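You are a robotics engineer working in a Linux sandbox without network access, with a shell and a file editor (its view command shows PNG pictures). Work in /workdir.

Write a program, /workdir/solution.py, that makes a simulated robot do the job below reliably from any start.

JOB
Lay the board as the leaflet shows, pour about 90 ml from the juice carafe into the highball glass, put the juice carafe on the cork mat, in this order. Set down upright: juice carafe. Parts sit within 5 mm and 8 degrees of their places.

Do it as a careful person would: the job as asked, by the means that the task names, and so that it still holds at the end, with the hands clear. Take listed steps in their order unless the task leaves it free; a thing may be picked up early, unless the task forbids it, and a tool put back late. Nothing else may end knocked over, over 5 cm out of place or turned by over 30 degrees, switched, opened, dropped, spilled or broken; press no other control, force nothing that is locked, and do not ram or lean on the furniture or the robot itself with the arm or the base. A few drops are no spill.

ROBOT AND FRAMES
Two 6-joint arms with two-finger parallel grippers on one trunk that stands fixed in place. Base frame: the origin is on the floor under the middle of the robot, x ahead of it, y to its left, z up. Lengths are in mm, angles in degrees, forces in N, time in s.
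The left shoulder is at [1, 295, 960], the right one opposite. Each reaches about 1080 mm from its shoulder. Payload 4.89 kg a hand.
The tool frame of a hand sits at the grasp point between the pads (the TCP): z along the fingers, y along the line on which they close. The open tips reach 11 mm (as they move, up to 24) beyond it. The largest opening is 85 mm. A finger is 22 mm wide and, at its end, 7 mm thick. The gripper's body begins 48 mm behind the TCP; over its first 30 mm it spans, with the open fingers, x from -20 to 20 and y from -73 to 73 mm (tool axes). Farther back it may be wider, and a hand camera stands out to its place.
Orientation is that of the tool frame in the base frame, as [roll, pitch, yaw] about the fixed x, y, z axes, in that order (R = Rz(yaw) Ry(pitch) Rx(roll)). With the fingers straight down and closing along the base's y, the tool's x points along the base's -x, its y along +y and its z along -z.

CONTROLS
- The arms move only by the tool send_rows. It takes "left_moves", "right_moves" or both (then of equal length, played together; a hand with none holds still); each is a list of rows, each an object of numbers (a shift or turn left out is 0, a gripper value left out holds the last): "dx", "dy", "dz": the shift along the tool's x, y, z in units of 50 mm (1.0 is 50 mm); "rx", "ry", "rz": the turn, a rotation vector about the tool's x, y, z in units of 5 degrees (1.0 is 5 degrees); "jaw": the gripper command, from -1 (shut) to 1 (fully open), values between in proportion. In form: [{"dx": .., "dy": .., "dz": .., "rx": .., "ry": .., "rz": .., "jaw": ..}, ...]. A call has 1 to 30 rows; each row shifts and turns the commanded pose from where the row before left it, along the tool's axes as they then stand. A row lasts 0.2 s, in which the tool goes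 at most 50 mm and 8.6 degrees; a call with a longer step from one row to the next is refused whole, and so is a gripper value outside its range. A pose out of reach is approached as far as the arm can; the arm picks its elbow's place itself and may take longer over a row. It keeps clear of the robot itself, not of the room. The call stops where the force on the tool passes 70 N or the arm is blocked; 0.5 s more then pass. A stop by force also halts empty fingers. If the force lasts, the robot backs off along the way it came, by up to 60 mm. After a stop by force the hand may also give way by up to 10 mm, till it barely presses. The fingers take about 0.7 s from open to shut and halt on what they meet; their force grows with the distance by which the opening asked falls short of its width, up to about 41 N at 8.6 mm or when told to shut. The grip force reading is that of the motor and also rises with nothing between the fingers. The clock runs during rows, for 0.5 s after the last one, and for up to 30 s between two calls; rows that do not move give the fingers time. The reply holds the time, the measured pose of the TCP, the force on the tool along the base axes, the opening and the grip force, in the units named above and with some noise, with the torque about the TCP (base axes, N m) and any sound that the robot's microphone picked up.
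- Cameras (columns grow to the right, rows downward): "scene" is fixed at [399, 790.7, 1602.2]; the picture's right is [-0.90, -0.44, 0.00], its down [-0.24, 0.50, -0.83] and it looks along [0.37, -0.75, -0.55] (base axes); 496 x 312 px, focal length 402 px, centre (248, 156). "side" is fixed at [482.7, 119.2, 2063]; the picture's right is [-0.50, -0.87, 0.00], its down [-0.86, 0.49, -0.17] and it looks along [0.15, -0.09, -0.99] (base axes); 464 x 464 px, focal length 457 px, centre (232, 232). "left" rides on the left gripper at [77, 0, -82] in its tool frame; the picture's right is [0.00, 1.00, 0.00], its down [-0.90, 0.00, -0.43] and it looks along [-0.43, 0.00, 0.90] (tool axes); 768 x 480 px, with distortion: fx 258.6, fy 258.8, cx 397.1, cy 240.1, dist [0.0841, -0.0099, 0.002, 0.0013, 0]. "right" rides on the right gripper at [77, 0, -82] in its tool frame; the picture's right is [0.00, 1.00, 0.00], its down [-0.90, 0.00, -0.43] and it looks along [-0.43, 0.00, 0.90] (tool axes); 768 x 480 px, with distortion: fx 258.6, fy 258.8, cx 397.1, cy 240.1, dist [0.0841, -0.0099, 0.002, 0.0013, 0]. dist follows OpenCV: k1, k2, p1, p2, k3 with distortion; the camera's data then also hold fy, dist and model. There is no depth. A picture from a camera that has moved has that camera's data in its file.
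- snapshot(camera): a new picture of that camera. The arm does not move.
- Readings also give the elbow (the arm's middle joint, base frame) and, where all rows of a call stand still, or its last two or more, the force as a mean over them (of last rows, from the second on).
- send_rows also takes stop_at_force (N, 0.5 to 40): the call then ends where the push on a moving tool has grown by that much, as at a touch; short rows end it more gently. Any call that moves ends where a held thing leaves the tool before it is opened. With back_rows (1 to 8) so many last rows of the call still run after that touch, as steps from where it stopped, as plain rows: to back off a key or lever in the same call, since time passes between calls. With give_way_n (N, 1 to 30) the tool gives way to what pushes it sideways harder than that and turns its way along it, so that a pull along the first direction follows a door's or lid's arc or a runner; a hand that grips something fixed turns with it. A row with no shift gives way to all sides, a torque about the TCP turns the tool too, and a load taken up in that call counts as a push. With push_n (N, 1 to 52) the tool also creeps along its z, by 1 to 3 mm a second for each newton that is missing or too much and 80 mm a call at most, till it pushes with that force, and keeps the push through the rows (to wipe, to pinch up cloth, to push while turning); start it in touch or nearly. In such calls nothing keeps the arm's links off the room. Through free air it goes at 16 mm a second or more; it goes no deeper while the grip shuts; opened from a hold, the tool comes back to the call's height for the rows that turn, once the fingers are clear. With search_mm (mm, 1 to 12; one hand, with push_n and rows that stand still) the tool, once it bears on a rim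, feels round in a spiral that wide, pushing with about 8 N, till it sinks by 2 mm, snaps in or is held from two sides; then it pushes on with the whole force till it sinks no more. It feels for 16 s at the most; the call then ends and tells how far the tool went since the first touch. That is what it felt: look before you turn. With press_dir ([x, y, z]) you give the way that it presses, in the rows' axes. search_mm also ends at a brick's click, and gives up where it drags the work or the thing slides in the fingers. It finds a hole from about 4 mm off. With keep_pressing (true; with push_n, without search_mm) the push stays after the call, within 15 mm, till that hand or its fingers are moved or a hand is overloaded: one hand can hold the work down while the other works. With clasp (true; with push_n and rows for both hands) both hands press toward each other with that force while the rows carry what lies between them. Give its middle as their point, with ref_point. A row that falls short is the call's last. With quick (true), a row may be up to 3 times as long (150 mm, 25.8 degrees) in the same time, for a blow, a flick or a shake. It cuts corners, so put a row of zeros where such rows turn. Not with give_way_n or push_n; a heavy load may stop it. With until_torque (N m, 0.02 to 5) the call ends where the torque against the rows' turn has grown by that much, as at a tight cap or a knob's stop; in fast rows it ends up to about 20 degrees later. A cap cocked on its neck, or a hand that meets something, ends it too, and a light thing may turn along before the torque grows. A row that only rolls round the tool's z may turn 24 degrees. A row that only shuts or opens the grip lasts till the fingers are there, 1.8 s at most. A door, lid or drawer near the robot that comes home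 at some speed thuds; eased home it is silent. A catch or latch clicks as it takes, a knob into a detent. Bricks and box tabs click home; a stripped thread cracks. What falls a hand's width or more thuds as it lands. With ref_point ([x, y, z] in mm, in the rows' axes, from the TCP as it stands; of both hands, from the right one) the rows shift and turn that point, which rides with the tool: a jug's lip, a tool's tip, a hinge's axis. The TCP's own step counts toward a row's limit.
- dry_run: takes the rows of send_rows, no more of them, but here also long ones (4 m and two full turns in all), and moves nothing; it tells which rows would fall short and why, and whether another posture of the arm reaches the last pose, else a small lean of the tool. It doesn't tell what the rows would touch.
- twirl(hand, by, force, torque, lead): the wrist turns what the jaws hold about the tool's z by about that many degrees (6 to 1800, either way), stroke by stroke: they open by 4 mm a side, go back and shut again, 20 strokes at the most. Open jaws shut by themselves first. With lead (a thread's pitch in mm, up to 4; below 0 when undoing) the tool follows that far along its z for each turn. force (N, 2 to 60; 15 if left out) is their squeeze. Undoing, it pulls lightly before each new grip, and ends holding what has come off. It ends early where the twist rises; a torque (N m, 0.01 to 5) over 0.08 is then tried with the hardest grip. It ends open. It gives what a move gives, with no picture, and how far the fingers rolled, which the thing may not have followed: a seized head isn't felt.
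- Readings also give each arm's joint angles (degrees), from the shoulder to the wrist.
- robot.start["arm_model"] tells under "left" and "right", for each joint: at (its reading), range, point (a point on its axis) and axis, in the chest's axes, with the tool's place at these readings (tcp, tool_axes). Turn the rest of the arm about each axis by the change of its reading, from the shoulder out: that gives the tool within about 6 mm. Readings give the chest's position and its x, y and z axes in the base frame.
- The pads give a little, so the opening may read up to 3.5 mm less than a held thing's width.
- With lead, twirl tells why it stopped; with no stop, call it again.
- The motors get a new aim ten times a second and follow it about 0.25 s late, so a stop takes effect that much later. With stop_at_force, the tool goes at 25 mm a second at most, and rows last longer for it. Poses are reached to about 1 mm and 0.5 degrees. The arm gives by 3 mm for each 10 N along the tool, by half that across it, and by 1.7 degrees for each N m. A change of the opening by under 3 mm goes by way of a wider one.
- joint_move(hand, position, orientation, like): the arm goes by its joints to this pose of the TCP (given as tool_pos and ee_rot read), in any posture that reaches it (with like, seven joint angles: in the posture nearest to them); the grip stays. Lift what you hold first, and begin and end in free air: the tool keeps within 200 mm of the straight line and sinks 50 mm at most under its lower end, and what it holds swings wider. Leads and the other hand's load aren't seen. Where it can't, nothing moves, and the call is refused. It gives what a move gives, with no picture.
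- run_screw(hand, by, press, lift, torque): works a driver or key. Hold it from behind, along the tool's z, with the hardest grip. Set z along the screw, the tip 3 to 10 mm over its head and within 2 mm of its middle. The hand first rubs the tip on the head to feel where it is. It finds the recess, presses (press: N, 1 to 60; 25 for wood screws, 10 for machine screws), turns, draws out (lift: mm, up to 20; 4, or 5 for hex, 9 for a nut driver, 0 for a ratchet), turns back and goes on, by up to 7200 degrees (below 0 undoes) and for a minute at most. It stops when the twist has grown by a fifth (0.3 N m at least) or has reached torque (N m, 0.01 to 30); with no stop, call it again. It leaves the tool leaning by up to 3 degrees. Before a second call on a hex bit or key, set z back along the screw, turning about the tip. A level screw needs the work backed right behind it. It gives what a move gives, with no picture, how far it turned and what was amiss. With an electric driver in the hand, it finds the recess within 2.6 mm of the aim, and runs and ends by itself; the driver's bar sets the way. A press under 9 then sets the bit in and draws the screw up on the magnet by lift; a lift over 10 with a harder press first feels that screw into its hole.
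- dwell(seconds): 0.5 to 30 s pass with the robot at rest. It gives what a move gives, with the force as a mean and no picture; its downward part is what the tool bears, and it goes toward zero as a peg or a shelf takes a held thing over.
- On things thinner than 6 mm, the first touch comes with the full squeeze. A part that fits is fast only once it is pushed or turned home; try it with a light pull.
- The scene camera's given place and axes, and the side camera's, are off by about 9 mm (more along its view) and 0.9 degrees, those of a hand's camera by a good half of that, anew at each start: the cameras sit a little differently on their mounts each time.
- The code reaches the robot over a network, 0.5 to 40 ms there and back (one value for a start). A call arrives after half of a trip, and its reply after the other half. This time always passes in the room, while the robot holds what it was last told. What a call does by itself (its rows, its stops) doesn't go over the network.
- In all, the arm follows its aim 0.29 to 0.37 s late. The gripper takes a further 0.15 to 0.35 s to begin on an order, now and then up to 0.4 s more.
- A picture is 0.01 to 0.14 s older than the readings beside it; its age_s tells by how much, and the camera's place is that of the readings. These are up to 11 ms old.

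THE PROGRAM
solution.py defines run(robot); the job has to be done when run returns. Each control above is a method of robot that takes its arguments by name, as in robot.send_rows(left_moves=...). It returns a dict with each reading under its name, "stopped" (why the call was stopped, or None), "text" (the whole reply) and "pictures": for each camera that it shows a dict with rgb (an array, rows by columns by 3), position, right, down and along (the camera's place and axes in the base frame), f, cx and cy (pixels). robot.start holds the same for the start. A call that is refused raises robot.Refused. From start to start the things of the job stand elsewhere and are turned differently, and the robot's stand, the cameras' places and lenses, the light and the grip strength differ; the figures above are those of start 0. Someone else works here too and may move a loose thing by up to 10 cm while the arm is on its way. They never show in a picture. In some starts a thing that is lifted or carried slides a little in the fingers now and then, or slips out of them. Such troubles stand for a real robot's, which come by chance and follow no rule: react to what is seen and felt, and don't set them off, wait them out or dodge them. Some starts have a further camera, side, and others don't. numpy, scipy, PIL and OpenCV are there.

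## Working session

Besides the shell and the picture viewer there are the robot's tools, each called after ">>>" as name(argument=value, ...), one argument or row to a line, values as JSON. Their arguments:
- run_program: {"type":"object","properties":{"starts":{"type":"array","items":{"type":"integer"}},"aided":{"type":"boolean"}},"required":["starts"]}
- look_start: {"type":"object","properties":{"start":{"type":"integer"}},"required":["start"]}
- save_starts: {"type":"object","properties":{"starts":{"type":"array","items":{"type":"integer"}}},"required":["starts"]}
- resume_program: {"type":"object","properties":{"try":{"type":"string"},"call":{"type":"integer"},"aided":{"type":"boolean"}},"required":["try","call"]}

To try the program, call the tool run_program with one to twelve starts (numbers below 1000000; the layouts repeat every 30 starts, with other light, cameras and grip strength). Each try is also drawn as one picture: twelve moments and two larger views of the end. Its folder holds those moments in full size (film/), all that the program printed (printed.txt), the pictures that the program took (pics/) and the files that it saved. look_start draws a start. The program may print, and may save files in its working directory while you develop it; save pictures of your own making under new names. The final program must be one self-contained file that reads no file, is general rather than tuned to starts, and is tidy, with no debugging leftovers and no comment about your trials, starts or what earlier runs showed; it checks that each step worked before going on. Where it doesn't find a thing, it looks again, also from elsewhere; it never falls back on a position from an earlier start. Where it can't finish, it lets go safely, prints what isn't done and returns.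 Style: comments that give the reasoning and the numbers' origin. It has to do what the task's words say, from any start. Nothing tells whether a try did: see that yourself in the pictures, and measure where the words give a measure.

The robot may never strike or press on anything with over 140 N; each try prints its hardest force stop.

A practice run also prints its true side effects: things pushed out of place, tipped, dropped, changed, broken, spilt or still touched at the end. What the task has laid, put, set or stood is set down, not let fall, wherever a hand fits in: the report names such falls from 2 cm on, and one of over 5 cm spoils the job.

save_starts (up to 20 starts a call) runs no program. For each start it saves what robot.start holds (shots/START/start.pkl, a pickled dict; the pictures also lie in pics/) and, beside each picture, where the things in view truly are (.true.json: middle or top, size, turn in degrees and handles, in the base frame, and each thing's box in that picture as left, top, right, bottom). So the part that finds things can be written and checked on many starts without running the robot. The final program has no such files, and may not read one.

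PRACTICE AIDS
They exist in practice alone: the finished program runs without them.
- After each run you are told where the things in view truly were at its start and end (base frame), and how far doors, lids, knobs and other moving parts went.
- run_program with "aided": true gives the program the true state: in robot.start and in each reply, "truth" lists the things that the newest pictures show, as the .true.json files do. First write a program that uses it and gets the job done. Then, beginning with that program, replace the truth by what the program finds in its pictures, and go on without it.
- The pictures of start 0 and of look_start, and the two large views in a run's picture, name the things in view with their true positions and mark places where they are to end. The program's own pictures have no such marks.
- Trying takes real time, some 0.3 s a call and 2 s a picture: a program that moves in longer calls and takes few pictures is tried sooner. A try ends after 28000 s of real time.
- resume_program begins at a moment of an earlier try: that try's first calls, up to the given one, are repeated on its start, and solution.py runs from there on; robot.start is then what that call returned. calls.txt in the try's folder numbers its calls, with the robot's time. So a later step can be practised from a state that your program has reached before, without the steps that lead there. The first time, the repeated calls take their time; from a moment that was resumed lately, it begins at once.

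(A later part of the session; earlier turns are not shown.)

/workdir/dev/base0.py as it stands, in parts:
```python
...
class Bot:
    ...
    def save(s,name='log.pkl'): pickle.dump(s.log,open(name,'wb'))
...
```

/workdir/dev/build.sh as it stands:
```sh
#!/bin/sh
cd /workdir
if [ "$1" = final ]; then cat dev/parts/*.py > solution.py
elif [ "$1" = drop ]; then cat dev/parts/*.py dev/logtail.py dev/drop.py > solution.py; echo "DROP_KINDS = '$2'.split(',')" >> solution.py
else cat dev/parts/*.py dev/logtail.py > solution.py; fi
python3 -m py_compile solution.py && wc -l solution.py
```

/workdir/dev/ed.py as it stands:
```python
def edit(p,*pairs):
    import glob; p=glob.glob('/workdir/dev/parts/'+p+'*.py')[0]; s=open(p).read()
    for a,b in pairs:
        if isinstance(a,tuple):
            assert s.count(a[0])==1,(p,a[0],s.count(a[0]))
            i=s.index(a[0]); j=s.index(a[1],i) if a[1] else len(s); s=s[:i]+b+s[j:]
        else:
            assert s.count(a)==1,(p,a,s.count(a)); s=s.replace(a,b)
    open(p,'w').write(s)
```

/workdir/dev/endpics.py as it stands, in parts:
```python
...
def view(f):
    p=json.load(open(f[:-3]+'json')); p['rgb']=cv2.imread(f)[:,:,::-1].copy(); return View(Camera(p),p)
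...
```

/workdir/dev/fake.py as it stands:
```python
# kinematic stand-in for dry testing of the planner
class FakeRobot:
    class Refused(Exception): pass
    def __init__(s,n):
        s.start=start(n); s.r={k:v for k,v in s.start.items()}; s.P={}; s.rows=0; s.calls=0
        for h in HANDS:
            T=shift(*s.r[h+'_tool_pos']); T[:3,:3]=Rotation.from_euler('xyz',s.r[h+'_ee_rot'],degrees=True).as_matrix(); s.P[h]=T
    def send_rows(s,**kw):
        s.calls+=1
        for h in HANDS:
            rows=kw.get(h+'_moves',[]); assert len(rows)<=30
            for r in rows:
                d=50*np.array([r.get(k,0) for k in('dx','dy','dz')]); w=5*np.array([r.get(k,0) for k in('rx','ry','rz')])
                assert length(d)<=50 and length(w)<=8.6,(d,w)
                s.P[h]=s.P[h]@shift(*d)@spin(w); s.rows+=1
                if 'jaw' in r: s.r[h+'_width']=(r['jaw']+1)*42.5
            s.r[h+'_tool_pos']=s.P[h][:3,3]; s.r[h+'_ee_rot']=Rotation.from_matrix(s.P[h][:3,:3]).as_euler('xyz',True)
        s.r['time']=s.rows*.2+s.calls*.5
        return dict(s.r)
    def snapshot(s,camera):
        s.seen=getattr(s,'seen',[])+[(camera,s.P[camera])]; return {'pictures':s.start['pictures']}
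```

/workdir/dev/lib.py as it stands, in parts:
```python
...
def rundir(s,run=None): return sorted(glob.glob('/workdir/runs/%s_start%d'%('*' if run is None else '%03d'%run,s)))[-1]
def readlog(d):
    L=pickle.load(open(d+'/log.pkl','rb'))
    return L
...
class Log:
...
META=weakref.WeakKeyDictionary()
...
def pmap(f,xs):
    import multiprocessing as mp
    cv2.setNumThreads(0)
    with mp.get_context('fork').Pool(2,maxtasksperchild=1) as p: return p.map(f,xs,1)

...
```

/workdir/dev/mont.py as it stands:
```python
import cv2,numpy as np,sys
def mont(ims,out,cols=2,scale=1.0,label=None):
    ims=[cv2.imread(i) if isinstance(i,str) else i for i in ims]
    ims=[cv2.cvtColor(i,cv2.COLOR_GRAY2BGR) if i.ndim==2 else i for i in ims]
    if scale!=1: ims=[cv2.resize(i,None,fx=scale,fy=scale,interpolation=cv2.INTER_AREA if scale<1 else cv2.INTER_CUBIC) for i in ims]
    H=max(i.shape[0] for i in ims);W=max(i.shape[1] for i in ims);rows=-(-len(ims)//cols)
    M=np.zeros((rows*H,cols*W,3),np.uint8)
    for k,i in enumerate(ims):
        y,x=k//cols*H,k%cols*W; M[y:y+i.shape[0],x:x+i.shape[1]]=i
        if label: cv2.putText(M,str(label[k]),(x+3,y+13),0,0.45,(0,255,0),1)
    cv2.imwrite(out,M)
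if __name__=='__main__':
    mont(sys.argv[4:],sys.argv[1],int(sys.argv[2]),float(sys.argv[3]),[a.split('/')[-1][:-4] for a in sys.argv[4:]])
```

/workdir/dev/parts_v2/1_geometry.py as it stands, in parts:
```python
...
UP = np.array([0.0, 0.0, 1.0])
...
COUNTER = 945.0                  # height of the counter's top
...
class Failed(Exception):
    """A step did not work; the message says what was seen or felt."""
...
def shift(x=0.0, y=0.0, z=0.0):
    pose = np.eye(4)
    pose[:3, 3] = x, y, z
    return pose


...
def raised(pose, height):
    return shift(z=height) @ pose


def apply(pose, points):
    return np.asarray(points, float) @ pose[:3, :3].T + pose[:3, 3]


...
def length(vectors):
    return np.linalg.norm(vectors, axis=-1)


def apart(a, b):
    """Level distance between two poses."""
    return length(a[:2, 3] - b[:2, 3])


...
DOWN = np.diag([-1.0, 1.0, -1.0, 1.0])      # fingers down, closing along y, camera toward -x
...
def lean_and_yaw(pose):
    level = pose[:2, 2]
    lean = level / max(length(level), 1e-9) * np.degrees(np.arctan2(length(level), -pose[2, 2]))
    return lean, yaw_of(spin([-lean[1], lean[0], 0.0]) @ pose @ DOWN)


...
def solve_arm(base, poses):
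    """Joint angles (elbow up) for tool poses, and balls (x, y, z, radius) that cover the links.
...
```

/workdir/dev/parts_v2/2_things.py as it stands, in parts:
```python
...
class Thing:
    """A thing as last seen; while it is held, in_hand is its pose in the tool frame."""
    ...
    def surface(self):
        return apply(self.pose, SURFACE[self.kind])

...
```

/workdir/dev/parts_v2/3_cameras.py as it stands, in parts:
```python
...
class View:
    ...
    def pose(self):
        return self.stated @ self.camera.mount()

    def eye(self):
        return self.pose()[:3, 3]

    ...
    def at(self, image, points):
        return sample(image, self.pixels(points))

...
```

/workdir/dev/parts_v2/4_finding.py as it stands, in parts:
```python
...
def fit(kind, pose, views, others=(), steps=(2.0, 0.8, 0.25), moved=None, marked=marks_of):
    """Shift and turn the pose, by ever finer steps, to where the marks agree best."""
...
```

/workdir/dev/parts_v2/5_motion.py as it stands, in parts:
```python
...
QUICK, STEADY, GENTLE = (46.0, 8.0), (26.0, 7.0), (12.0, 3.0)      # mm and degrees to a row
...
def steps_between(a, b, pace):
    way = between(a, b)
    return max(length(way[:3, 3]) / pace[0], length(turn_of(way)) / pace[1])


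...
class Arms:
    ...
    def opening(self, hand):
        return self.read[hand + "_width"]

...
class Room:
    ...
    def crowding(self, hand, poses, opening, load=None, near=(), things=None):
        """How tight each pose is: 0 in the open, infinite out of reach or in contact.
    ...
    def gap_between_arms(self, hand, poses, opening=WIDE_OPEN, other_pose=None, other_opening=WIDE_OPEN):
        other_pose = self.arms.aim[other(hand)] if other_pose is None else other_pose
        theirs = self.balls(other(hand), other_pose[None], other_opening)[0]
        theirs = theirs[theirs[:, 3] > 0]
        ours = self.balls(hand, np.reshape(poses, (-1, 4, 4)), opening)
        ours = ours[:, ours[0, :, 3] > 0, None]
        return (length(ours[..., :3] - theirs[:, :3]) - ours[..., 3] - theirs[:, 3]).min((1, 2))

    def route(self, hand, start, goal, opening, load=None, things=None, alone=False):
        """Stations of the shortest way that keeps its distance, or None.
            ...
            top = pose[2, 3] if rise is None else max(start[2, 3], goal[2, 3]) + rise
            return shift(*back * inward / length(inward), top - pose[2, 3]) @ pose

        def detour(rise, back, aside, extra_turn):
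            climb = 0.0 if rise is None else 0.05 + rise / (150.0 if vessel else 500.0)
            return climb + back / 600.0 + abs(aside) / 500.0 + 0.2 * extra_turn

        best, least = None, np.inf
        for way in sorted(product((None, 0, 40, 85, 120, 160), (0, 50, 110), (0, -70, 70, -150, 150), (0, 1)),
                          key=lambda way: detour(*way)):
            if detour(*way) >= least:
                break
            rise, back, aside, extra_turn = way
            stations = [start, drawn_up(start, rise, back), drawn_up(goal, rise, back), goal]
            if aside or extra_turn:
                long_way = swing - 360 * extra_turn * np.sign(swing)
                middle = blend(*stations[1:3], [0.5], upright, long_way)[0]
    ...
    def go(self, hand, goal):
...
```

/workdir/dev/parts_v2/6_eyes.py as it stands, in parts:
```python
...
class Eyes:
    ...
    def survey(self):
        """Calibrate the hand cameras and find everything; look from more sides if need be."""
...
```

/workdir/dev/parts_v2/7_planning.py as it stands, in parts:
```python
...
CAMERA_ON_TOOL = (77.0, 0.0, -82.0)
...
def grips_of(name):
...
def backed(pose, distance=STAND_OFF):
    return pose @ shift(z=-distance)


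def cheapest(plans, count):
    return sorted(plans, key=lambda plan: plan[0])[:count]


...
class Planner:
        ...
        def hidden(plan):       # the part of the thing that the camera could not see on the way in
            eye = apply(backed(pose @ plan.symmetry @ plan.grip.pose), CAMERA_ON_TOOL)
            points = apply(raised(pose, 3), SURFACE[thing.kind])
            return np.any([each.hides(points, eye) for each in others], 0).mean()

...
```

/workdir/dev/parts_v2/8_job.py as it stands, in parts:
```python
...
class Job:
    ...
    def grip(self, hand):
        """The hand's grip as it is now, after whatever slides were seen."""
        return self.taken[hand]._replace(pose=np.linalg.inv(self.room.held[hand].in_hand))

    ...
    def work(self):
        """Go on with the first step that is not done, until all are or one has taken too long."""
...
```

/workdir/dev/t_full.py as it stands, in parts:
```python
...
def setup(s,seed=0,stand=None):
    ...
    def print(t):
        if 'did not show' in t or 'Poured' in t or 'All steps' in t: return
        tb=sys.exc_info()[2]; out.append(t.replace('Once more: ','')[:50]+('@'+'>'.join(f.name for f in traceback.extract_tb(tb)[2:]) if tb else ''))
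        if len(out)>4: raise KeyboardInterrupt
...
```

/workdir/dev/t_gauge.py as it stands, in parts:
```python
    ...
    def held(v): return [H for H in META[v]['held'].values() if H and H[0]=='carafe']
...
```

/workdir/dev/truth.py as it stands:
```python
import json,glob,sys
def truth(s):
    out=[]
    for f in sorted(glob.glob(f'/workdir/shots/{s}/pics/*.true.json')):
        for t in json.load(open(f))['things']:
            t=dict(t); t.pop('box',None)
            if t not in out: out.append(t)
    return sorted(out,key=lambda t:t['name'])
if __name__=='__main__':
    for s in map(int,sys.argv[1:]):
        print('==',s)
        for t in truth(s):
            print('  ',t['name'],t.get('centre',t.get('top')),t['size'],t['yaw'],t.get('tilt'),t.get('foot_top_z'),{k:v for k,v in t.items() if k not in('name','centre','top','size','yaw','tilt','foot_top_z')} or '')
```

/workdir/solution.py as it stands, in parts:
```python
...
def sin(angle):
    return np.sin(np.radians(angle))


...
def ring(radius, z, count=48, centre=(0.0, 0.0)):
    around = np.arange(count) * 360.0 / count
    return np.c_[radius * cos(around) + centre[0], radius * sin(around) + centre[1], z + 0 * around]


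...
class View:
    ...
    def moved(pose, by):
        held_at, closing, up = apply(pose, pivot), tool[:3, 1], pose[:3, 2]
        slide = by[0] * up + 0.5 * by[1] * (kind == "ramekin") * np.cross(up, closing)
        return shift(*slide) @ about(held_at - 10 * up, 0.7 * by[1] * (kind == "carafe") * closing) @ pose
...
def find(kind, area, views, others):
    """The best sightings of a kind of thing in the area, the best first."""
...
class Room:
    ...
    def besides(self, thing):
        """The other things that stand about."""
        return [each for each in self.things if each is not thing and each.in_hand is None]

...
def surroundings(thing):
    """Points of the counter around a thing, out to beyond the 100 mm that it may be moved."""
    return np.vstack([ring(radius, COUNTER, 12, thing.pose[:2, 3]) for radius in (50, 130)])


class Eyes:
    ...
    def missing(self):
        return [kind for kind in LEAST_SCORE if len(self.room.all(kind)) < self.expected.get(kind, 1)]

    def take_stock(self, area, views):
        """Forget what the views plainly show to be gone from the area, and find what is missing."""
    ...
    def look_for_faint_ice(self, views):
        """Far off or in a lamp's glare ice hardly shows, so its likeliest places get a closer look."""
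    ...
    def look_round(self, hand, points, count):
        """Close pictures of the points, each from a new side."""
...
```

```bash
cd /workdir; cat > /tmp/stuck.py <<'E'
import sys; A=eval(sys.argv[1]); sys.argv=sys.argv[:1]
exec(open('/workdir/dev/t_full.py').read())
job=setup(*A); room=job.room; go=room.go
def go2(hand,goal):
    try: go(hand,goal)
    except Failed:
        pickle.dump((hand,goal,dict(job.arms.aim),job.arms.opening(hand),[(t.kind,t.pose,t.in_hand) for t in room.things]),open('/tmp/stuck.pkl','wb'))
        for P in (job.arms.aim[hand],goal): print(P[:3,3],lean_and_yaw(P),solve_arm(job.arms.base[hand],P[None])[0],room.crowding(hand,P,job.arms.opening(hand)))
        print(hand,room.joint_low, [f.name for f in traceback.extract_stack()])
        for d in ((0,0,30),(0,0,60),(0,0,120),(-30,0,0),(-30,0,60),(-60,0,120),(0,-70,0),(0,70,0)):
            P=shift(*d)@goal; print(d,solve_arm(job.arms.base[hand],P[None])[0],[(t.kind) for t in room.things if room.crowding(hand,P,job.arms.opening(hand),things=[t])[0]==np.inf][:3])
        for d in (30,60,100):
            P=backed(goal,d); print(d,solve_arm(job.arms.base[hand],P[None])[0],room.crowding(hand,P,job.arms.opening(hand)))
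        print('alone',room.route(hand,job.arms.aim[hand],goal,job.arms.opening(hand),room.held[hand],alone=True) is not None, room.gap_between_arms(hand,goal))
        raise KeyboardInterrupt
room.go=go2
try: job.work()
except KeyboardInterrupt: pass
E
python3 /tmp/stuck.py "(11,6,371)"
```

```text
Once more: the glass did not show where it had been.
[ 359.8  462.  1275. ] (array([0., 0.]), np.float64(-2.5579538487363607e-14)) [[-34.22 -25.13  89.08  63.95  90.   -34.22]] [0.]
[ 880.     14.12 1051.61] (array([13.96, -6.9 ]), np.float64(-77.05368885566706)) [[ 17.26  57.13  22.96  95.48  87.58 -59.46]] [0.67]
left {'left': array([-120.,  -50.,    7.,  -60.,   18., -171.]), 'right': array([-120.,  -50.,    7.,  -60.,   18., -171.])} ['<module>', 'work', 'advance', 'fetch', 'pick', 'go2']
(0, 0, 30) [[ 17.26  60.29  12.28  87.95  87.58 -59.46]] []
(0, 0, 60) [[ 17.26  64.27   0.    79.66  87.58 -59.46]] ['board', 'wedge', 'ramekin']
(0, 0, 120) [[ 17.26  60.64   0.    76.03  87.58 -59.46]] ['board', 'wedge', 'ramekin']
(-30, 0, 0) [[ 17.89  49.82  36.69 101.92  87.75 -58.86]] ['wedge', 'glass']
(-30, 0, 60) [[ 17.89  52.37  23.06  90.85  87.75 -58.86]] []
(-60, 0, 120) [[ 18.56  49.71  18.87  84.02  87.93 -58.21]] []
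(0, -70, 0) [[ 21.68  69.02   0.    84.55  88.76 -55.21]] ['board', 'wedge', 'ramekin']
(0, 70, 0) [[ 12.56  49.38  37.43 101.96  86.34 -64.  ]] ['wedge', 'glass']
30 [[ 17.18  56.35  20.15  91.89  87.56 -59.55]] [0.04]
60 [[ 17.09  56.33  15.8   87.51  87.54 -59.63]] [0.13]
100 [[ 16.97  61.15   0.    76.52  87.5  -59.75]] [inf]
alone False [385.82]
```

```bash
cd /workdir; sed -i 's/(None, 0, 40, 85, 120, 160), (0, 50, 110), (0, -70, 70, -150, 150), (0, 1)),/(None, 0, 40, 85, 120, 160), (0, 50, 110, 190), (0, -70, 70, -150, 150), (0, 1)),/' dev/parts/5_motion.py; python3 - <<'E'
import sys; sys.path.insert(0,'dev')
from ed import edit
edit('5',("""        best, least = None, np.inf
        for way in sorted(product((None, 0, 40, 85, 120, 160), (0, 50, 110, 190), (0, -70, 70, -150, 150), (0, 1)),
                          key=lambda way: detour(*way)):
""","""        # An arm that is nearly stretched can rise only while it draws back by almost as much.
        ways = product((None, 0, 40, 85, 120, 160), (0, 50, 110, 150, 200), (0, -70, 70, -150, 150), (0, 1))
        best, least = None, np.inf
        for way in sorted(ways, key=lambda way: detour(*way)):
"""))
E
time python3 dev/t_full.py "[(11,6,371)]+[(s,1) for s in range(30)]"
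```

```text
 
of 31 troubled 0 mean cpu 24
real	6m22.333s
user	12m32.102s
sys	0m2.436s
```

```bash
cd /workdir; timeout 575 python3 dev/t_full.py "list(range(1000,1040))"; cat /tmp/full.txt | awk 'NF>3'; wc -l /tmp/full.txt
```

```text
1001 t32 sim316 {'no grip took the wedge from where it lay.@fetch': 5, 'STUCK at wedge': 1}
28 /tmp/full.txt
```

```bash
cd /workdir; python3 - <<'E'
import sys; sys.path.insert(0,'dev')
from ed import edit
edit('5',("""        if stations is None:
            raise Failed(f"the {hand} arm finds no free way")
""","""        if stations is None and not load:       # then by way of the open space before the shoulder
            back, onward = [self.route(hand, *ends, arms.opening(hand))
                            for ends in ((arms.aim[hand], self.parked(hand)), (self.parked(hand), goal))]
            stations = back and onward and back + onward
        if stations is None:
            raise Failed(f"the {hand} arm finds no free way")
"""),('''    def park(self, hand):
        """Take the hand back before its own shoulder, high over the counter's edge."""
        base = self.arms.base[hand]
        goal = shift(base[0] + 300, base[1] * 1.1, COUNTER + 330) @ DOWN
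        if steps_between(self.arms.aim[hand], goal, QUICK) > 0.5:
            self.go(hand, goal)
''','''    def parked(self, hand):
        """The hand's pose before its own shoulder, high over the counter's edge."""
        base = self.arms.base[hand]
        return shift(base[0] + 300, base[1] * 1.1, COUNTER + 330) @ DOWN

    def park(self, hand):
        if steps_between(self.arms.aim[hand], self.parked(hand), QUICK) > 0.5:
            self.go(hand, self.parked(hand))
'''))
edit('7',("""        for _, plan in cheapest([(plan.cost + hidden(plan), plan) for plan in cheapest(plans, 40)], 12):
            load, hold = Thing(thing.kind, pose, np.linalg.inv(plan.grip.pose)), plan.grip.hold
            ends = [raised(end @ plan.grip.pose, hold.lift) for end in (pose @ plan.symmetry, plan.goal)]
            if self.room.route(plan.hand, *ends, hold.width, load, others, alone=True):
                return plan
        return None
""","""        def passable(plan):     # both the way to the thing and the way on with it
            room, hand, hold = self.room, plan.hand, plan.grip.hold
            load = Thing(thing.kind, pose, np.linalg.inv(plan.grip.pose))
            tools = [end @ plan.grip.pose for end in (pose @ plan.symmetry, plan.goal)]
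            way_in = room.parked(hand), backed(tools[0])
            way_on = [raised(tool, hold.lift) for tool in tools]
            return (room.route(hand, *way_on, hold.width, load, others, alone=True)
                    and room.route(hand, *way_in, hold.before, None, others, alone=True))

        while plans:
            for _, plan in cheapest([(plan.cost + hidden(plan), plan) for plan in cheapest(plans, 40)], 12):
                if passable(plan):
                    return plan
            plans = [each for each in plans if each.hand != plan.hand]      # the other arm may find a way
        return None
"""))
E
cat > /tmp/slant.py <<'E'
import os; os.environ['OPENBLAS_NUM_THREADS']='1'
exec(open('/workdir/dev/lib.py').read())
def one(d):
    G=Log(d); out=[]
    B=[t for t in G.things if t.kind!='cube']
    for t in G.things:
        if t.kind!='cube': continue
        for v in G.survey[:12]:
            D=length(v.eye()-t.pose[:3,3]-14*UP)
            if D>480: continue
            s=fit('cube',t.pose,[v],B,(.3,))
            if s.seen>.45: w=(300/D)**2*s.seen; out.append((apart(v.pose(),t.pose)/D,s.score*(w+.25)/w,t.pose[2,3]>947,v.at(np.float32(v.rgb.min(2)>240),t.surface()).mean()))
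    return out
D=[d for d in sorted(glob.glob('runs/0[234]*')) if os.path.exists(d+'/cal.pkl') and os.path.exists(d+'/log.pkl')]
print(len(D)); R=np.array(sum(pmap(one,D),[])); np.save('/tmp/slant.npy',R)
for a in np.arange(0,.9,.07):
    m=(R[:,0]>=a)&(R[:,0]<a+.07)
    print('%.2f'%a,[(k.sum(),np.percentile(R[k,1],(10,50,90))) for k in (m&(R[:,2]==0),m&(R[:,2]==1)) if k.any()])
print(R[R[:,3]>.4])
E
time python3 /tmp/slant.py
```

```text
43
0.00 [(np.int64(8), array([0.01, 0.04, 0.05]))]
0.07 [(np.int64(11), array([0.04, 0.08, 0.24])), (np.int64(5), array([0.01, 0.05, 0.08]))]
0.14 [(np.int64(18), array([0.25, 0.4 , 0.54])), (np.int64(2), array([0.36, 0.42, 0.49]))]
0.21 [(np.int64(45), array([0.32, 0.4 , 0.54])), (np.int64(8), array([0.33, 0.46, 0.6 ]))]
0.28 [(np.int64(39), array([0.32, 0.44, 0.52])), (np.int64(5), array([0.39, 0.43, 0.5 ]))]
0.35 [(np.int64(65), array([0.27, 0.39, 0.5 ])), (np.int64(5), array([0.27, 0.33, 0.41]))]
0.42 [(np.int64(76), array([0.17, 0.39, 0.49])), (np.int64(9), array([0.2 , 0.41, 0.5 ]))]
0.49 [(np.int64(64), array([0.27, 0.42, 0.49])), (np.int64(6), array([0.24, 0.33, 0.38]))]
0.56 [(np.int64(87), array([0.27, 0.42, 0.49])), (np.int64(16), array([0.22, 0.33, 0.5 ]))]
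0.63 [(np.int64(115), array([0.25, 0.39, 0.51])), (np.int64(27), array([0.24, 0.31, 0.39]))]
0.70 [(np.int64(71), array([0.3 , 0.4 , 0.48])), (np.int64(3), array([0.35, 0.36, 0.36]))]
0.77 [(np.int64(30), array([0.25, 0.35, 0.42])), (np.int64(4), array([0.24, 0.37, 0.39]))]
0.84 []
[]
real	0m54.126s
user	1m34.108s
sys	0m9.718s
```

```bash
cd /workdir; python3 - <<'E'
import sys; sys.path.insert(0,'dev')
from ed import edit
edit('4',("""    views = [view for view in views if view.at(view.free, outline).any()]
""","""    views = [view for view in views if view.at(view.free, outline).any()]
    if kind == "cube":          # from within 8 degrees of straight above, ice shows no lines
        views = [view for view in views if apart(view.pose(), pose) > sin(8) * length(view.eye() - pose[:3, 3])]
"""))
edit('6',("""def surroundings(thing):
    \"\"\"Points of the counter around a thing, out to beyond the 100 mm that it may be moved.\"\"\"
    return np.vstack([ring(radius, COUNTER, 12, thing.pose[:2, 3]) for radius in (50, 130)])
""","""def surroundings(thing, reach=STRAY):
    \"\"\"Points of the counter around a thing.\"\"\"
    return np.vstack([ring(radius, COUNTER, 12, thing.pose[:2, 3]) for radius in (50, reach)])
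"""),("""the job can do without these
""","""the job can do without these
STRAY = 130.0                    # a thing is sought to beyond the 100 mm that it may be moved
"""),('''    def look_for_faint_ice(self, views):
        """Far off or in a lamp's glare ice hardly shows, so its likeliest places get a closer look."""
        hints = find("cube", self.area, views, self.room.besides(None)) if "cube" in self.missing() else []
        for _ in range(4):
            if hints and "cube" in self.missing():
                with suppress(Failed):
                    self.review(Thing("cube", hints[0].pose))
                hints = [hint for hint in hints if apart(hint.pose, hints[0].pose) > 60]
''','''    def look_for_faint_ice(self, views, tried):
        """Far off or by the pan's wall ice hardly shows, so its likeliest places get a closer look."""
        hints = find("cube", self.area, views, self.room.besides(None)) if "cube" in self.missing() else []
        hints.sort(key=lambda hint: -hint.score / 2 ** sum(apart(hint.pose, pose) < 60 for pose in tried))
        for _ in range(4):
            if hints and "cube" in self.missing():
                tried.append(hints[0].pose)
                with suppress(Failed):
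                    self.review(Thing("cube", tried[-1]), reach=70.0)
                hints = [hint for hint in hints if apart(hint.pose, tried[-1]) > 60]
'''),("""        views = []
        for turned in""","""        views, tried = [], []
        for turned in"""),("self.look_for_faint_ice(views)","self.look_for_faint_ice(views, tried)"),
("def review(self, thing, hand=None):","def review(self, thing, hand=None, reach=STRAY):"),
("""        area, top = surroundings(thing), thing.surface()[:, 2].max()
        views = self.look_round(hand, area + (top - COUNTER) * UP, 3)
""","""        height = thing.surface()[:, 2].max() - COUNTER
        views = self.look_round(hand, surroundings(thing, reach) + height * UP, 3)
"""),("""{thing.kind}")
        self.take_stock(area, views)""","""{thing.kind}")
        self.take_stock(surroundings(thing), views)"""))
E
dev/build.sh final; awk 'length>112' solution.py; cp dev/final_v2.py solution.py; time python3 dev/t_cube.py 046 043 041 023 021 2>&1 | cut -c1-170
```

```text
2230 solution.py
42 n12 true [0.34, 0.32, 0.28, 0.30] false [0.05, 0.03]
44 n12 true [0.39, 0.31, 0.38, 0.38] false [0.05, 0.04]
46 n12 true [0.35, 0.39, 0.29, 0.29] false [0.07, 0.06]
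51 n12 true [0.36, 0.35, 0.36, 0.37] false [0.07, 0.05]
53 n12 true [0.37, 0.34, 0.28, 0.34] false [0.10, 0.06]
56 n12 true [0.36, 0.30, 0.35, 0.42] false [0.05, 0.02]
59 n12 true [0.25, 0.30, 0.35, 0.31] false [0.05, 0.04]
63 n12 true [0.36, 0.35, 0.28, 0.35] false [0.05, 0.04]
64 n12 true [0.27, 0.31, 0.23, 0.34] false [0.04, 0.03]
65 n12 true [0.28, 0.30, 0.38, 0.25] false [0.04, 0.04]
66 n12 true [0.28, 0.31, 0.31, 0.31] false [0.06, 0.05]
67 n12 true [0.36, 0.30, 0.30, 0.25] false [0.05, 0.05]
00 n12 true [0.30, 0.31, 0.35, 0.29] false [0.05, 0.04]
02 n12 true [0.34, 0.32, 0.26, 0.26] false [0.04, 0.03]
05 n12 true [0.33, 0.28, 0.34, 0.33] false [0.05, 0.04]
07 n12 true [0.32, 0.36, 0.35, 0.38] false [0.07, 0.06]
09 n12 true [0.29, 0.38, 0.28, 0.34] false [0.05, 0.05]
10 n12 true [0.37, 0.43, 0.38, 0.34] false [0.04, 0.04]
12 n12 true [0.35, 0.08 [847. 238. 949.] fit 0.21, 0.28, 0.32] false [0.05, 0.04]
14 n12 true [0.35, 0.39, 0.34, 0.39] false [0.05, 0.05]
33 n12 true [0.37, 0.12 [914. 476. 949.] fit 0.34, 0.28, 0.39] false [0.13, 0.03]
63 n12 true [0.37, 0.38, 0.24, 0.36] false [0.04, 0.03]
44 n12 true [0.36, 0.35, 0.35, 0.39] false [0.04, 0.03]
51 n12 true [0.29, 0.36, 0.25, 0.38] false [0.05, 0.03]
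55 n12 true [0.34, 0.35, 0.36, 0.37] false [0.04, 0.04]
57 n12 true [0.40, 0.39, 0.29, 0.35] false [0.06, 0.04]
75 n12 true [0.35, 0.38, 0.40, 0.35] false [0.04, 0.04]
61 n12 true [0.33, 0.39, 0.05 [737. 261. 945.] fit 0.15, 0.40] false [0.04, 0.04]
64 n12 true [0.36, 0.29, 0.35, 0.35] false [0.05, 0.05]
12 n12 true [0.35, 0.25, 0.34, 0.34] false [0.05, 0.05]
42 n12 true [0.37, 0.08 [847. 238. 949.] fit 0.22, 0.37, 0.40] false [0.05, 0.04]
72 n12 true [0.28, 0.07 [847. 238. 949.] fit 0.19, 0.07 [938. 216. 945.] fit 0.36, 0.31] false [0.07, 0.06]
real	3m13.236s
user	5m58.801s
sys	0m9.988s
```

```bash
cd /workdir; python3 dev/t_faint.py "[(43,361)]"; python3 - <<'E'
exec(open('/workdir/dev/lib.py').read())
for g in grips_of('cube'):
    e=apply(backed(g.pose),CAMERA_ON_TOOL); print('%.0f:%.0f'%(lean_and_yaw(g.pose)[0][0],np.degrees(np.arcsin(length(e[:2])/length(e)))),end=' ')
G=Log(rundir(361,43)); t=[t for t in G.things if t.kind=='cube' and abs(t.pose[0,3]-737)<3][0]
print([(round(np.degrees(np.arcsin(apart(v.pose(),t.pose)/length(v.eye()-t.pose[:3,3])))),round(length(v.eye()-t.pose[:3,3]))) for v in G.survey])
for v in G.views[12:32]:
    print(META[v]['n'],META[v]['where'][-2],[b.pose[:2,3].round().tolist() for b in META[v]['belief'] if b.kind=='cube'])
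E
```

```text
043_start361 *0.40(570,269) *0.39(561,357) *0.33(982,288) *0.05(737,259) 0.04(1011,280) 0.04(986,-210) 0.03(559,330) 0.03(792,287) 0.02(929,88)
   missed [737. 261. 945.] fit 0.15 per view 0.24/1.0/399 0.02/1.0/403 0.06/1.0/439 0.08/0.2/658 0.20/0.7/537 0.39/1.0/269 0.46/1.0/228 0.36/1.0/298 0.37/1.0/347
0:22 -10:13 15:35 30:49 42:60 -38:11 -50:22 -58:30 0:24 -10:15 15:37 30:50 42:61 -38:10 -50:21 -58:28 0:21 -10:12 15:34 30:48 42:59 -38:13 -50:24 -58:31 [(22, 399), (27, 404), (19, 344), (7, 293), (24, 385), (37, 439), (53, 607), (49, 541), (58, 609), (59, 549), (58, 658), (51, 538)]
42 pick [[571.0, 270.0], [561.0, 358.0], [982.0, 289.0], [737.0, 260.0]]
50 check_load [[571.0, 270.0], [561.0, 358.0], [982.0, 289.0], [737.0, 260.0]]
54 check_load [[571.0, 270.0], [561.0, 358.0], [982.0, 289.0], [737.0, 260.0]]
58 put [[571.0, 270.0], [561.0, 358.0], [982.0, 289.0], [737.0, 260.0]]
62 pick [[571.0, 270.0], [561.0, 358.0], [982.0, 289.0], [737.0, 260.0]]
70 check_load [[571.0, 270.0], [561.0, 358.0], [982.0, 289.0], [737.0, 260.0]]
74 check_load [[571.0, 270.0], [561.0, 358.0], [982.0, 289.0], [737.0, 260.0]]
78 put [[561.0, 358.0], [982.0, 289.0], [737.0, 260.0]]
82 pick [[561.0, 358.0], [982.0, 289.0], [737.0, 260.0]]
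90 check_load [[561.0, 358.0], [982.0, 289.0], [737.0, 260.0]]
94 check_load [[561.0, 358.0], [982.0, 289.0], [737.0, 260.0]]
98 put [[982.0, 289.0], [737.0, 260.0]]
102 pick [[982.0, 289.0], [737.0, 260.0]]
110 check_load [[982.0, 289.0], [737.0, 261.0]]
114 check_load [[982.0, 289.0], [737.0, 261.0]]
118 put [[982.0, 289.0]]
122 pick [[982.0, 289.0]]
130 check_load [[982.0, 288.0]]
134 check_load [[982.0, 288.0]]
138 put []
```

View /workdir/v/a.png

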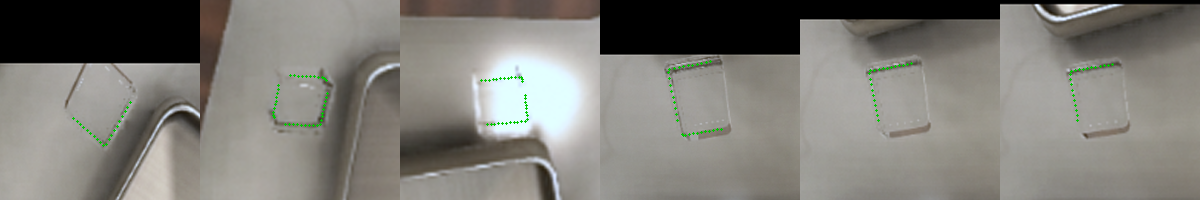

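```bash
cd /workdir; sed -i 's/# from within 8 degrees of straight above, ice shows no lines/# from within 8 degrees of straight above, ice hardly shows a line/' dev/parts/4_finding.py; cat > /tmp/slips.py <<'E'
exec(open('/workdir/dev/lib.py').read())
for d in sorted(glob.glob('runs/0*')):
    if not os.path.exists(d+'/log.pkl') or d[5:8] in('022','032','033','034','037') or 'left the' not in open(d+'/printed.txt').read(): continue
    L=readlog(d); H=None; prev=None
    for i,e in enumerate(L):
        if e['call']=='print': continue
        if e.get('stopped') and 'left the tool' in e['stopped']:
            h='left' if '(left' in e['stopped'] else 'right'
            print(d[5:],e['n'],h,e['stopped'][:17],'w %.1f->%.1f'%(prev[h+'_width'],e[h+'_width']),'from',np.round(prev[h+'_tool_pos']),'at',np.round(e[h+'_tool_pos']),e['where'][-6:-2],e.get('sound',''))
        if 'left_width' in e: prev=e
E
python3 /tmp/slips.py; cat dev/drop.py; grep -h -i "not done\|giving" runs/022*/printed.txt runs/025*/printed.txt | cut -c1-90
```

```text
013_start63 412 right stopped in row 10 w 51.0->46.1 from [ 885. -226. 1019.] at [ 771. -121. 1027.] ['step', 'put', 'go', 'move'] 
015_start61 244 right stopped in row 8  w 51.3->0.1 from [ 590. -398.  974.] at [ 589. -398. 1014.] ['advance', 'fetch', 'pick', 'move'] 
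016_start78 186 left stopped in row 23 w 22.1->16.3 from [ 839.  182. 1054.] at [ 685.  168. 1114.] ['put', 'carry_over', 'go', 'move'] 
021_start246 160 left stopped in row 4  w 52.3->49.1 from [884. 179. 966.] at [885. 180. 970.] ['advance', 'fetch', 'pick', 'move'] 
021_start259 158 left stopped in row 6  w 55.2->49.9 from [ 880.  182. 1021.] at [ 846.  194. 1062.] ['hand_over', 'carry_over', 'go', 'move'] 
021_start263 170 left stopped in row 14 w 53.9->50.0 from [ 728.  215. 1022.] at [ 562.   42. 1105.] ['hand_over', 'carry_over', 'go', 'move'] 
021_start263 203 left stopped in row 9  w 53.1->50.3 from [ 481.  -38. 1144.] at [ 538.   81. 1144.] ['set_aside', 'carry_over', 'go', 'move'] 
039_start75 47 right stopped in row 11 w 58.0->0.0 from [ 545. -357. 1107.] at [ 624. -214. 1116.] ['put', 'carry_over', 'go', 'move'] 
039_start75 235 right stopped in row 8  w 7.4->1.6 from [890. -43. 984.] at [ 890.  -43. 1025.] ['advance', 'fetch', 'pick', 'move'] 
041_start263 163 left stopped in row 18 w 55.5->52.7 from [ 605.   89. 1082.] at [ 504.  -15. 1133.] ['hand_over', 'carry_over', 'go', 'move'] 
041_start263 182 left stopped in row 1  w 66.5->54.8 from [524.   1. 968.] at [524.   1. 968.] ['advance', 'fetch', 'pick', 'take'] 

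# ======== development only: open the fingers in mid-carry, to practise the recovery
DROPPED = Counter(); PATIENCE = 16
def DROP(s, name, kw):
    if name != 'send_rows' or not JOBS: return
    rng = np.random.default_rng(s.n + int(s.start['pictures']['scene']['rgb'].sum()))
    W = [f.name for f in _tb.extract_stack()]; want = Counter(DROP_KINDS)
    for h in HANDS:
        t = JOBS[0].held[h]; rows = kw.get(h + '_moves', [])
        if not t: continue
        if 'stop-' + t.kind in want and 'fetch_forward' not in W and 'make_way' not in W: s.over = True; raise KeyboardInterrupt
        k = None
        if DROPPED[t.kind] < want[t.kind] and 'carry_over' in W and len(rows) > 5 and rng.random() < .75:
            k = int(rng.uniform(0, 1) * len(rows)); DROPPED[t.kind] += 1
        elif t.kind == 'cube' and DROPPED['in'] < want['in'] and 'lower' in W and len(rows) > 2:
            k = len(rows) - 1; DROPPED['in'] += 1
        if k is not None:
            w = JOBS[0].arms.opening(h)
            rows = [dict(r) for r in rows[:k + 3]]; rows[k]['jaw'] = min(2 * (w + 8) / 85 - 1, 1.0)
            s._r.send_rows(**{h + '_moves': (rows + [STILL] * 3)[:30]})
            r = s._r.send_rows(**{h + '_moves': [{'jaw': max(2 * (w - 7) / 85 - 1, -1.0)}]})
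            _print('[%d] DROP' % s.n, t.kind)
            return dict(r, stopped='drop')
[281] Giving up: the wedge was not found.
[282] Not done: the orange wedge onto the rim; the ramekin into its recess; the straw into
[279] Giving up: the wedge was not found.
[280] Not done: the orange wedge onto the rim; the ramekin into its recess; the straw into
[293] Not done: the orange wedge onto the rim; the ramekin into its recess; the straw into
[323] Giving up: the ramekin was not found.
[324] Not done: the ramekin into its recess; the straw into the groove; 90 ml of juice int
[311] Giving up: the ramekin was not found.
[312] Not done: the ramekin into its recess; the straw into the groove; 90 ml of juice int
```

```bash
cd /workdir; time python3 dev/t_full.py "[(11,6,371)]+[(s,2) for s in range(30)]"; dev/build.sh final; awk 'length>112' solution.py; python3 -m pyflakes solution.py 2>&1 | head; cp solution.py dev/final_v3.py; rm -rf dev/parts_v3; cp -r dev/parts dev/parts_v3
```

```text
Still running in the background as job /tmp/bash_jobs.1000/7588ecd2fd38 (pid 22045).
```

```bash
cat /tmp/bash_jobs.1000/7588ecd2fd38/stdout /tmp/bash_jobs.1000/7588ecd2fd38/stderr; cat /tmp/full.txt | tr '\n' ';'
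```

```text
 
of 31 troubled 0 mean cpu 40
2230 solution.py
python3.13: No module named pyflakes
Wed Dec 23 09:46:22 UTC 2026

real	10m33.474s
user	20m31.674s
sys	0m4.034s
(0, 2) t24 sim310 ;(1, 2) t28 sim368 ;(11, 6, 371) t75 sim372 ;(2, 2) t36 sim403 ;(3, 2) t22 sim430 ;(4, 2) t21 sim340 ;(6, 2) t28 sim365 ;(5, 2) t63 sim388 ;(8, 2) t17 sim326 ;(9, 2) t22 sim334 ;(7, 2) t75 sim328 ;(10, 2) t28 sim394 ;(11, 2) t42 sim384 ;(13, 2) t29 sim377 ;(12, 2) t92 sim392 ;(15, 2) t34 sim313 ;(14, 2) t79 sim388 ;(17, 2) t21 sim342 ;(16, 2) t33 sim314 ;(18, 2) t23 sim343 ;(19, 2) t34 sim350 ;(21, 2) t20 sim377 ;(20, 2) t61 sim366 ;(22, 2) t35 sim384 ;(23, 2) t49 sim446 ;(24, 2) t64 sim397 ;(25, 2) t45 sim352 ;(27, 2) t32 sim345 ;(26, 2) t54 sim403 ;(29, 2) t23 sim363 ;(28, 2) t36 sim397 ;
```

```bash
cd /workdir; python3 - <<'E'
import sys; sys.path.insert(0,'dev')
from ed import edit
edit('5',("load=None, things=None, alone=False):","load=None, things=None, foreseen=False):"),
("""than over them.\"\"\"""","""than over them.
        If it is only foreseen, any way will do, and the other arm will have been taken out of it.\"\"\""""),
("            if detour(*way) >= least:\n","            if detour(*way) >= least or (best and foreseen):\n"),
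("(alone or self.gap","(foreseen or self.gap"))
E
sed -i 's/alone=True/foreseen=True/' dev/parts/7_planning.py; grep -n "alone\b" dev/parts/*.py; time python3 dev/t_full.py "[(11,6,371),(12,2),(14,2),(7,2)]"; dev/build.sh final; awk 'length>112' solution.py; cp solution.py dev/final_v3.py; rm -rf dev/parts_v3; cp -r dev/parts dev/parts_v3
```

```text
dev/parts/4_finding.py:138:    # The carafe's foot shows two lines, the glass's and the juice's; one alone could be either.
dev/parts/4_finding.py:344:            return 0.35         # in one picture alone, any dark line can pass for ice
dev/parts/7_planning.py:50:        # Held by the pads alone it swings when it is tipped, so it goes in until its rim meets the
 
of 4 troubled 0 mean cpu 63
2231 solution.py
real	2m29.575s
user	4m10.621s
sys	0m0.644s
```

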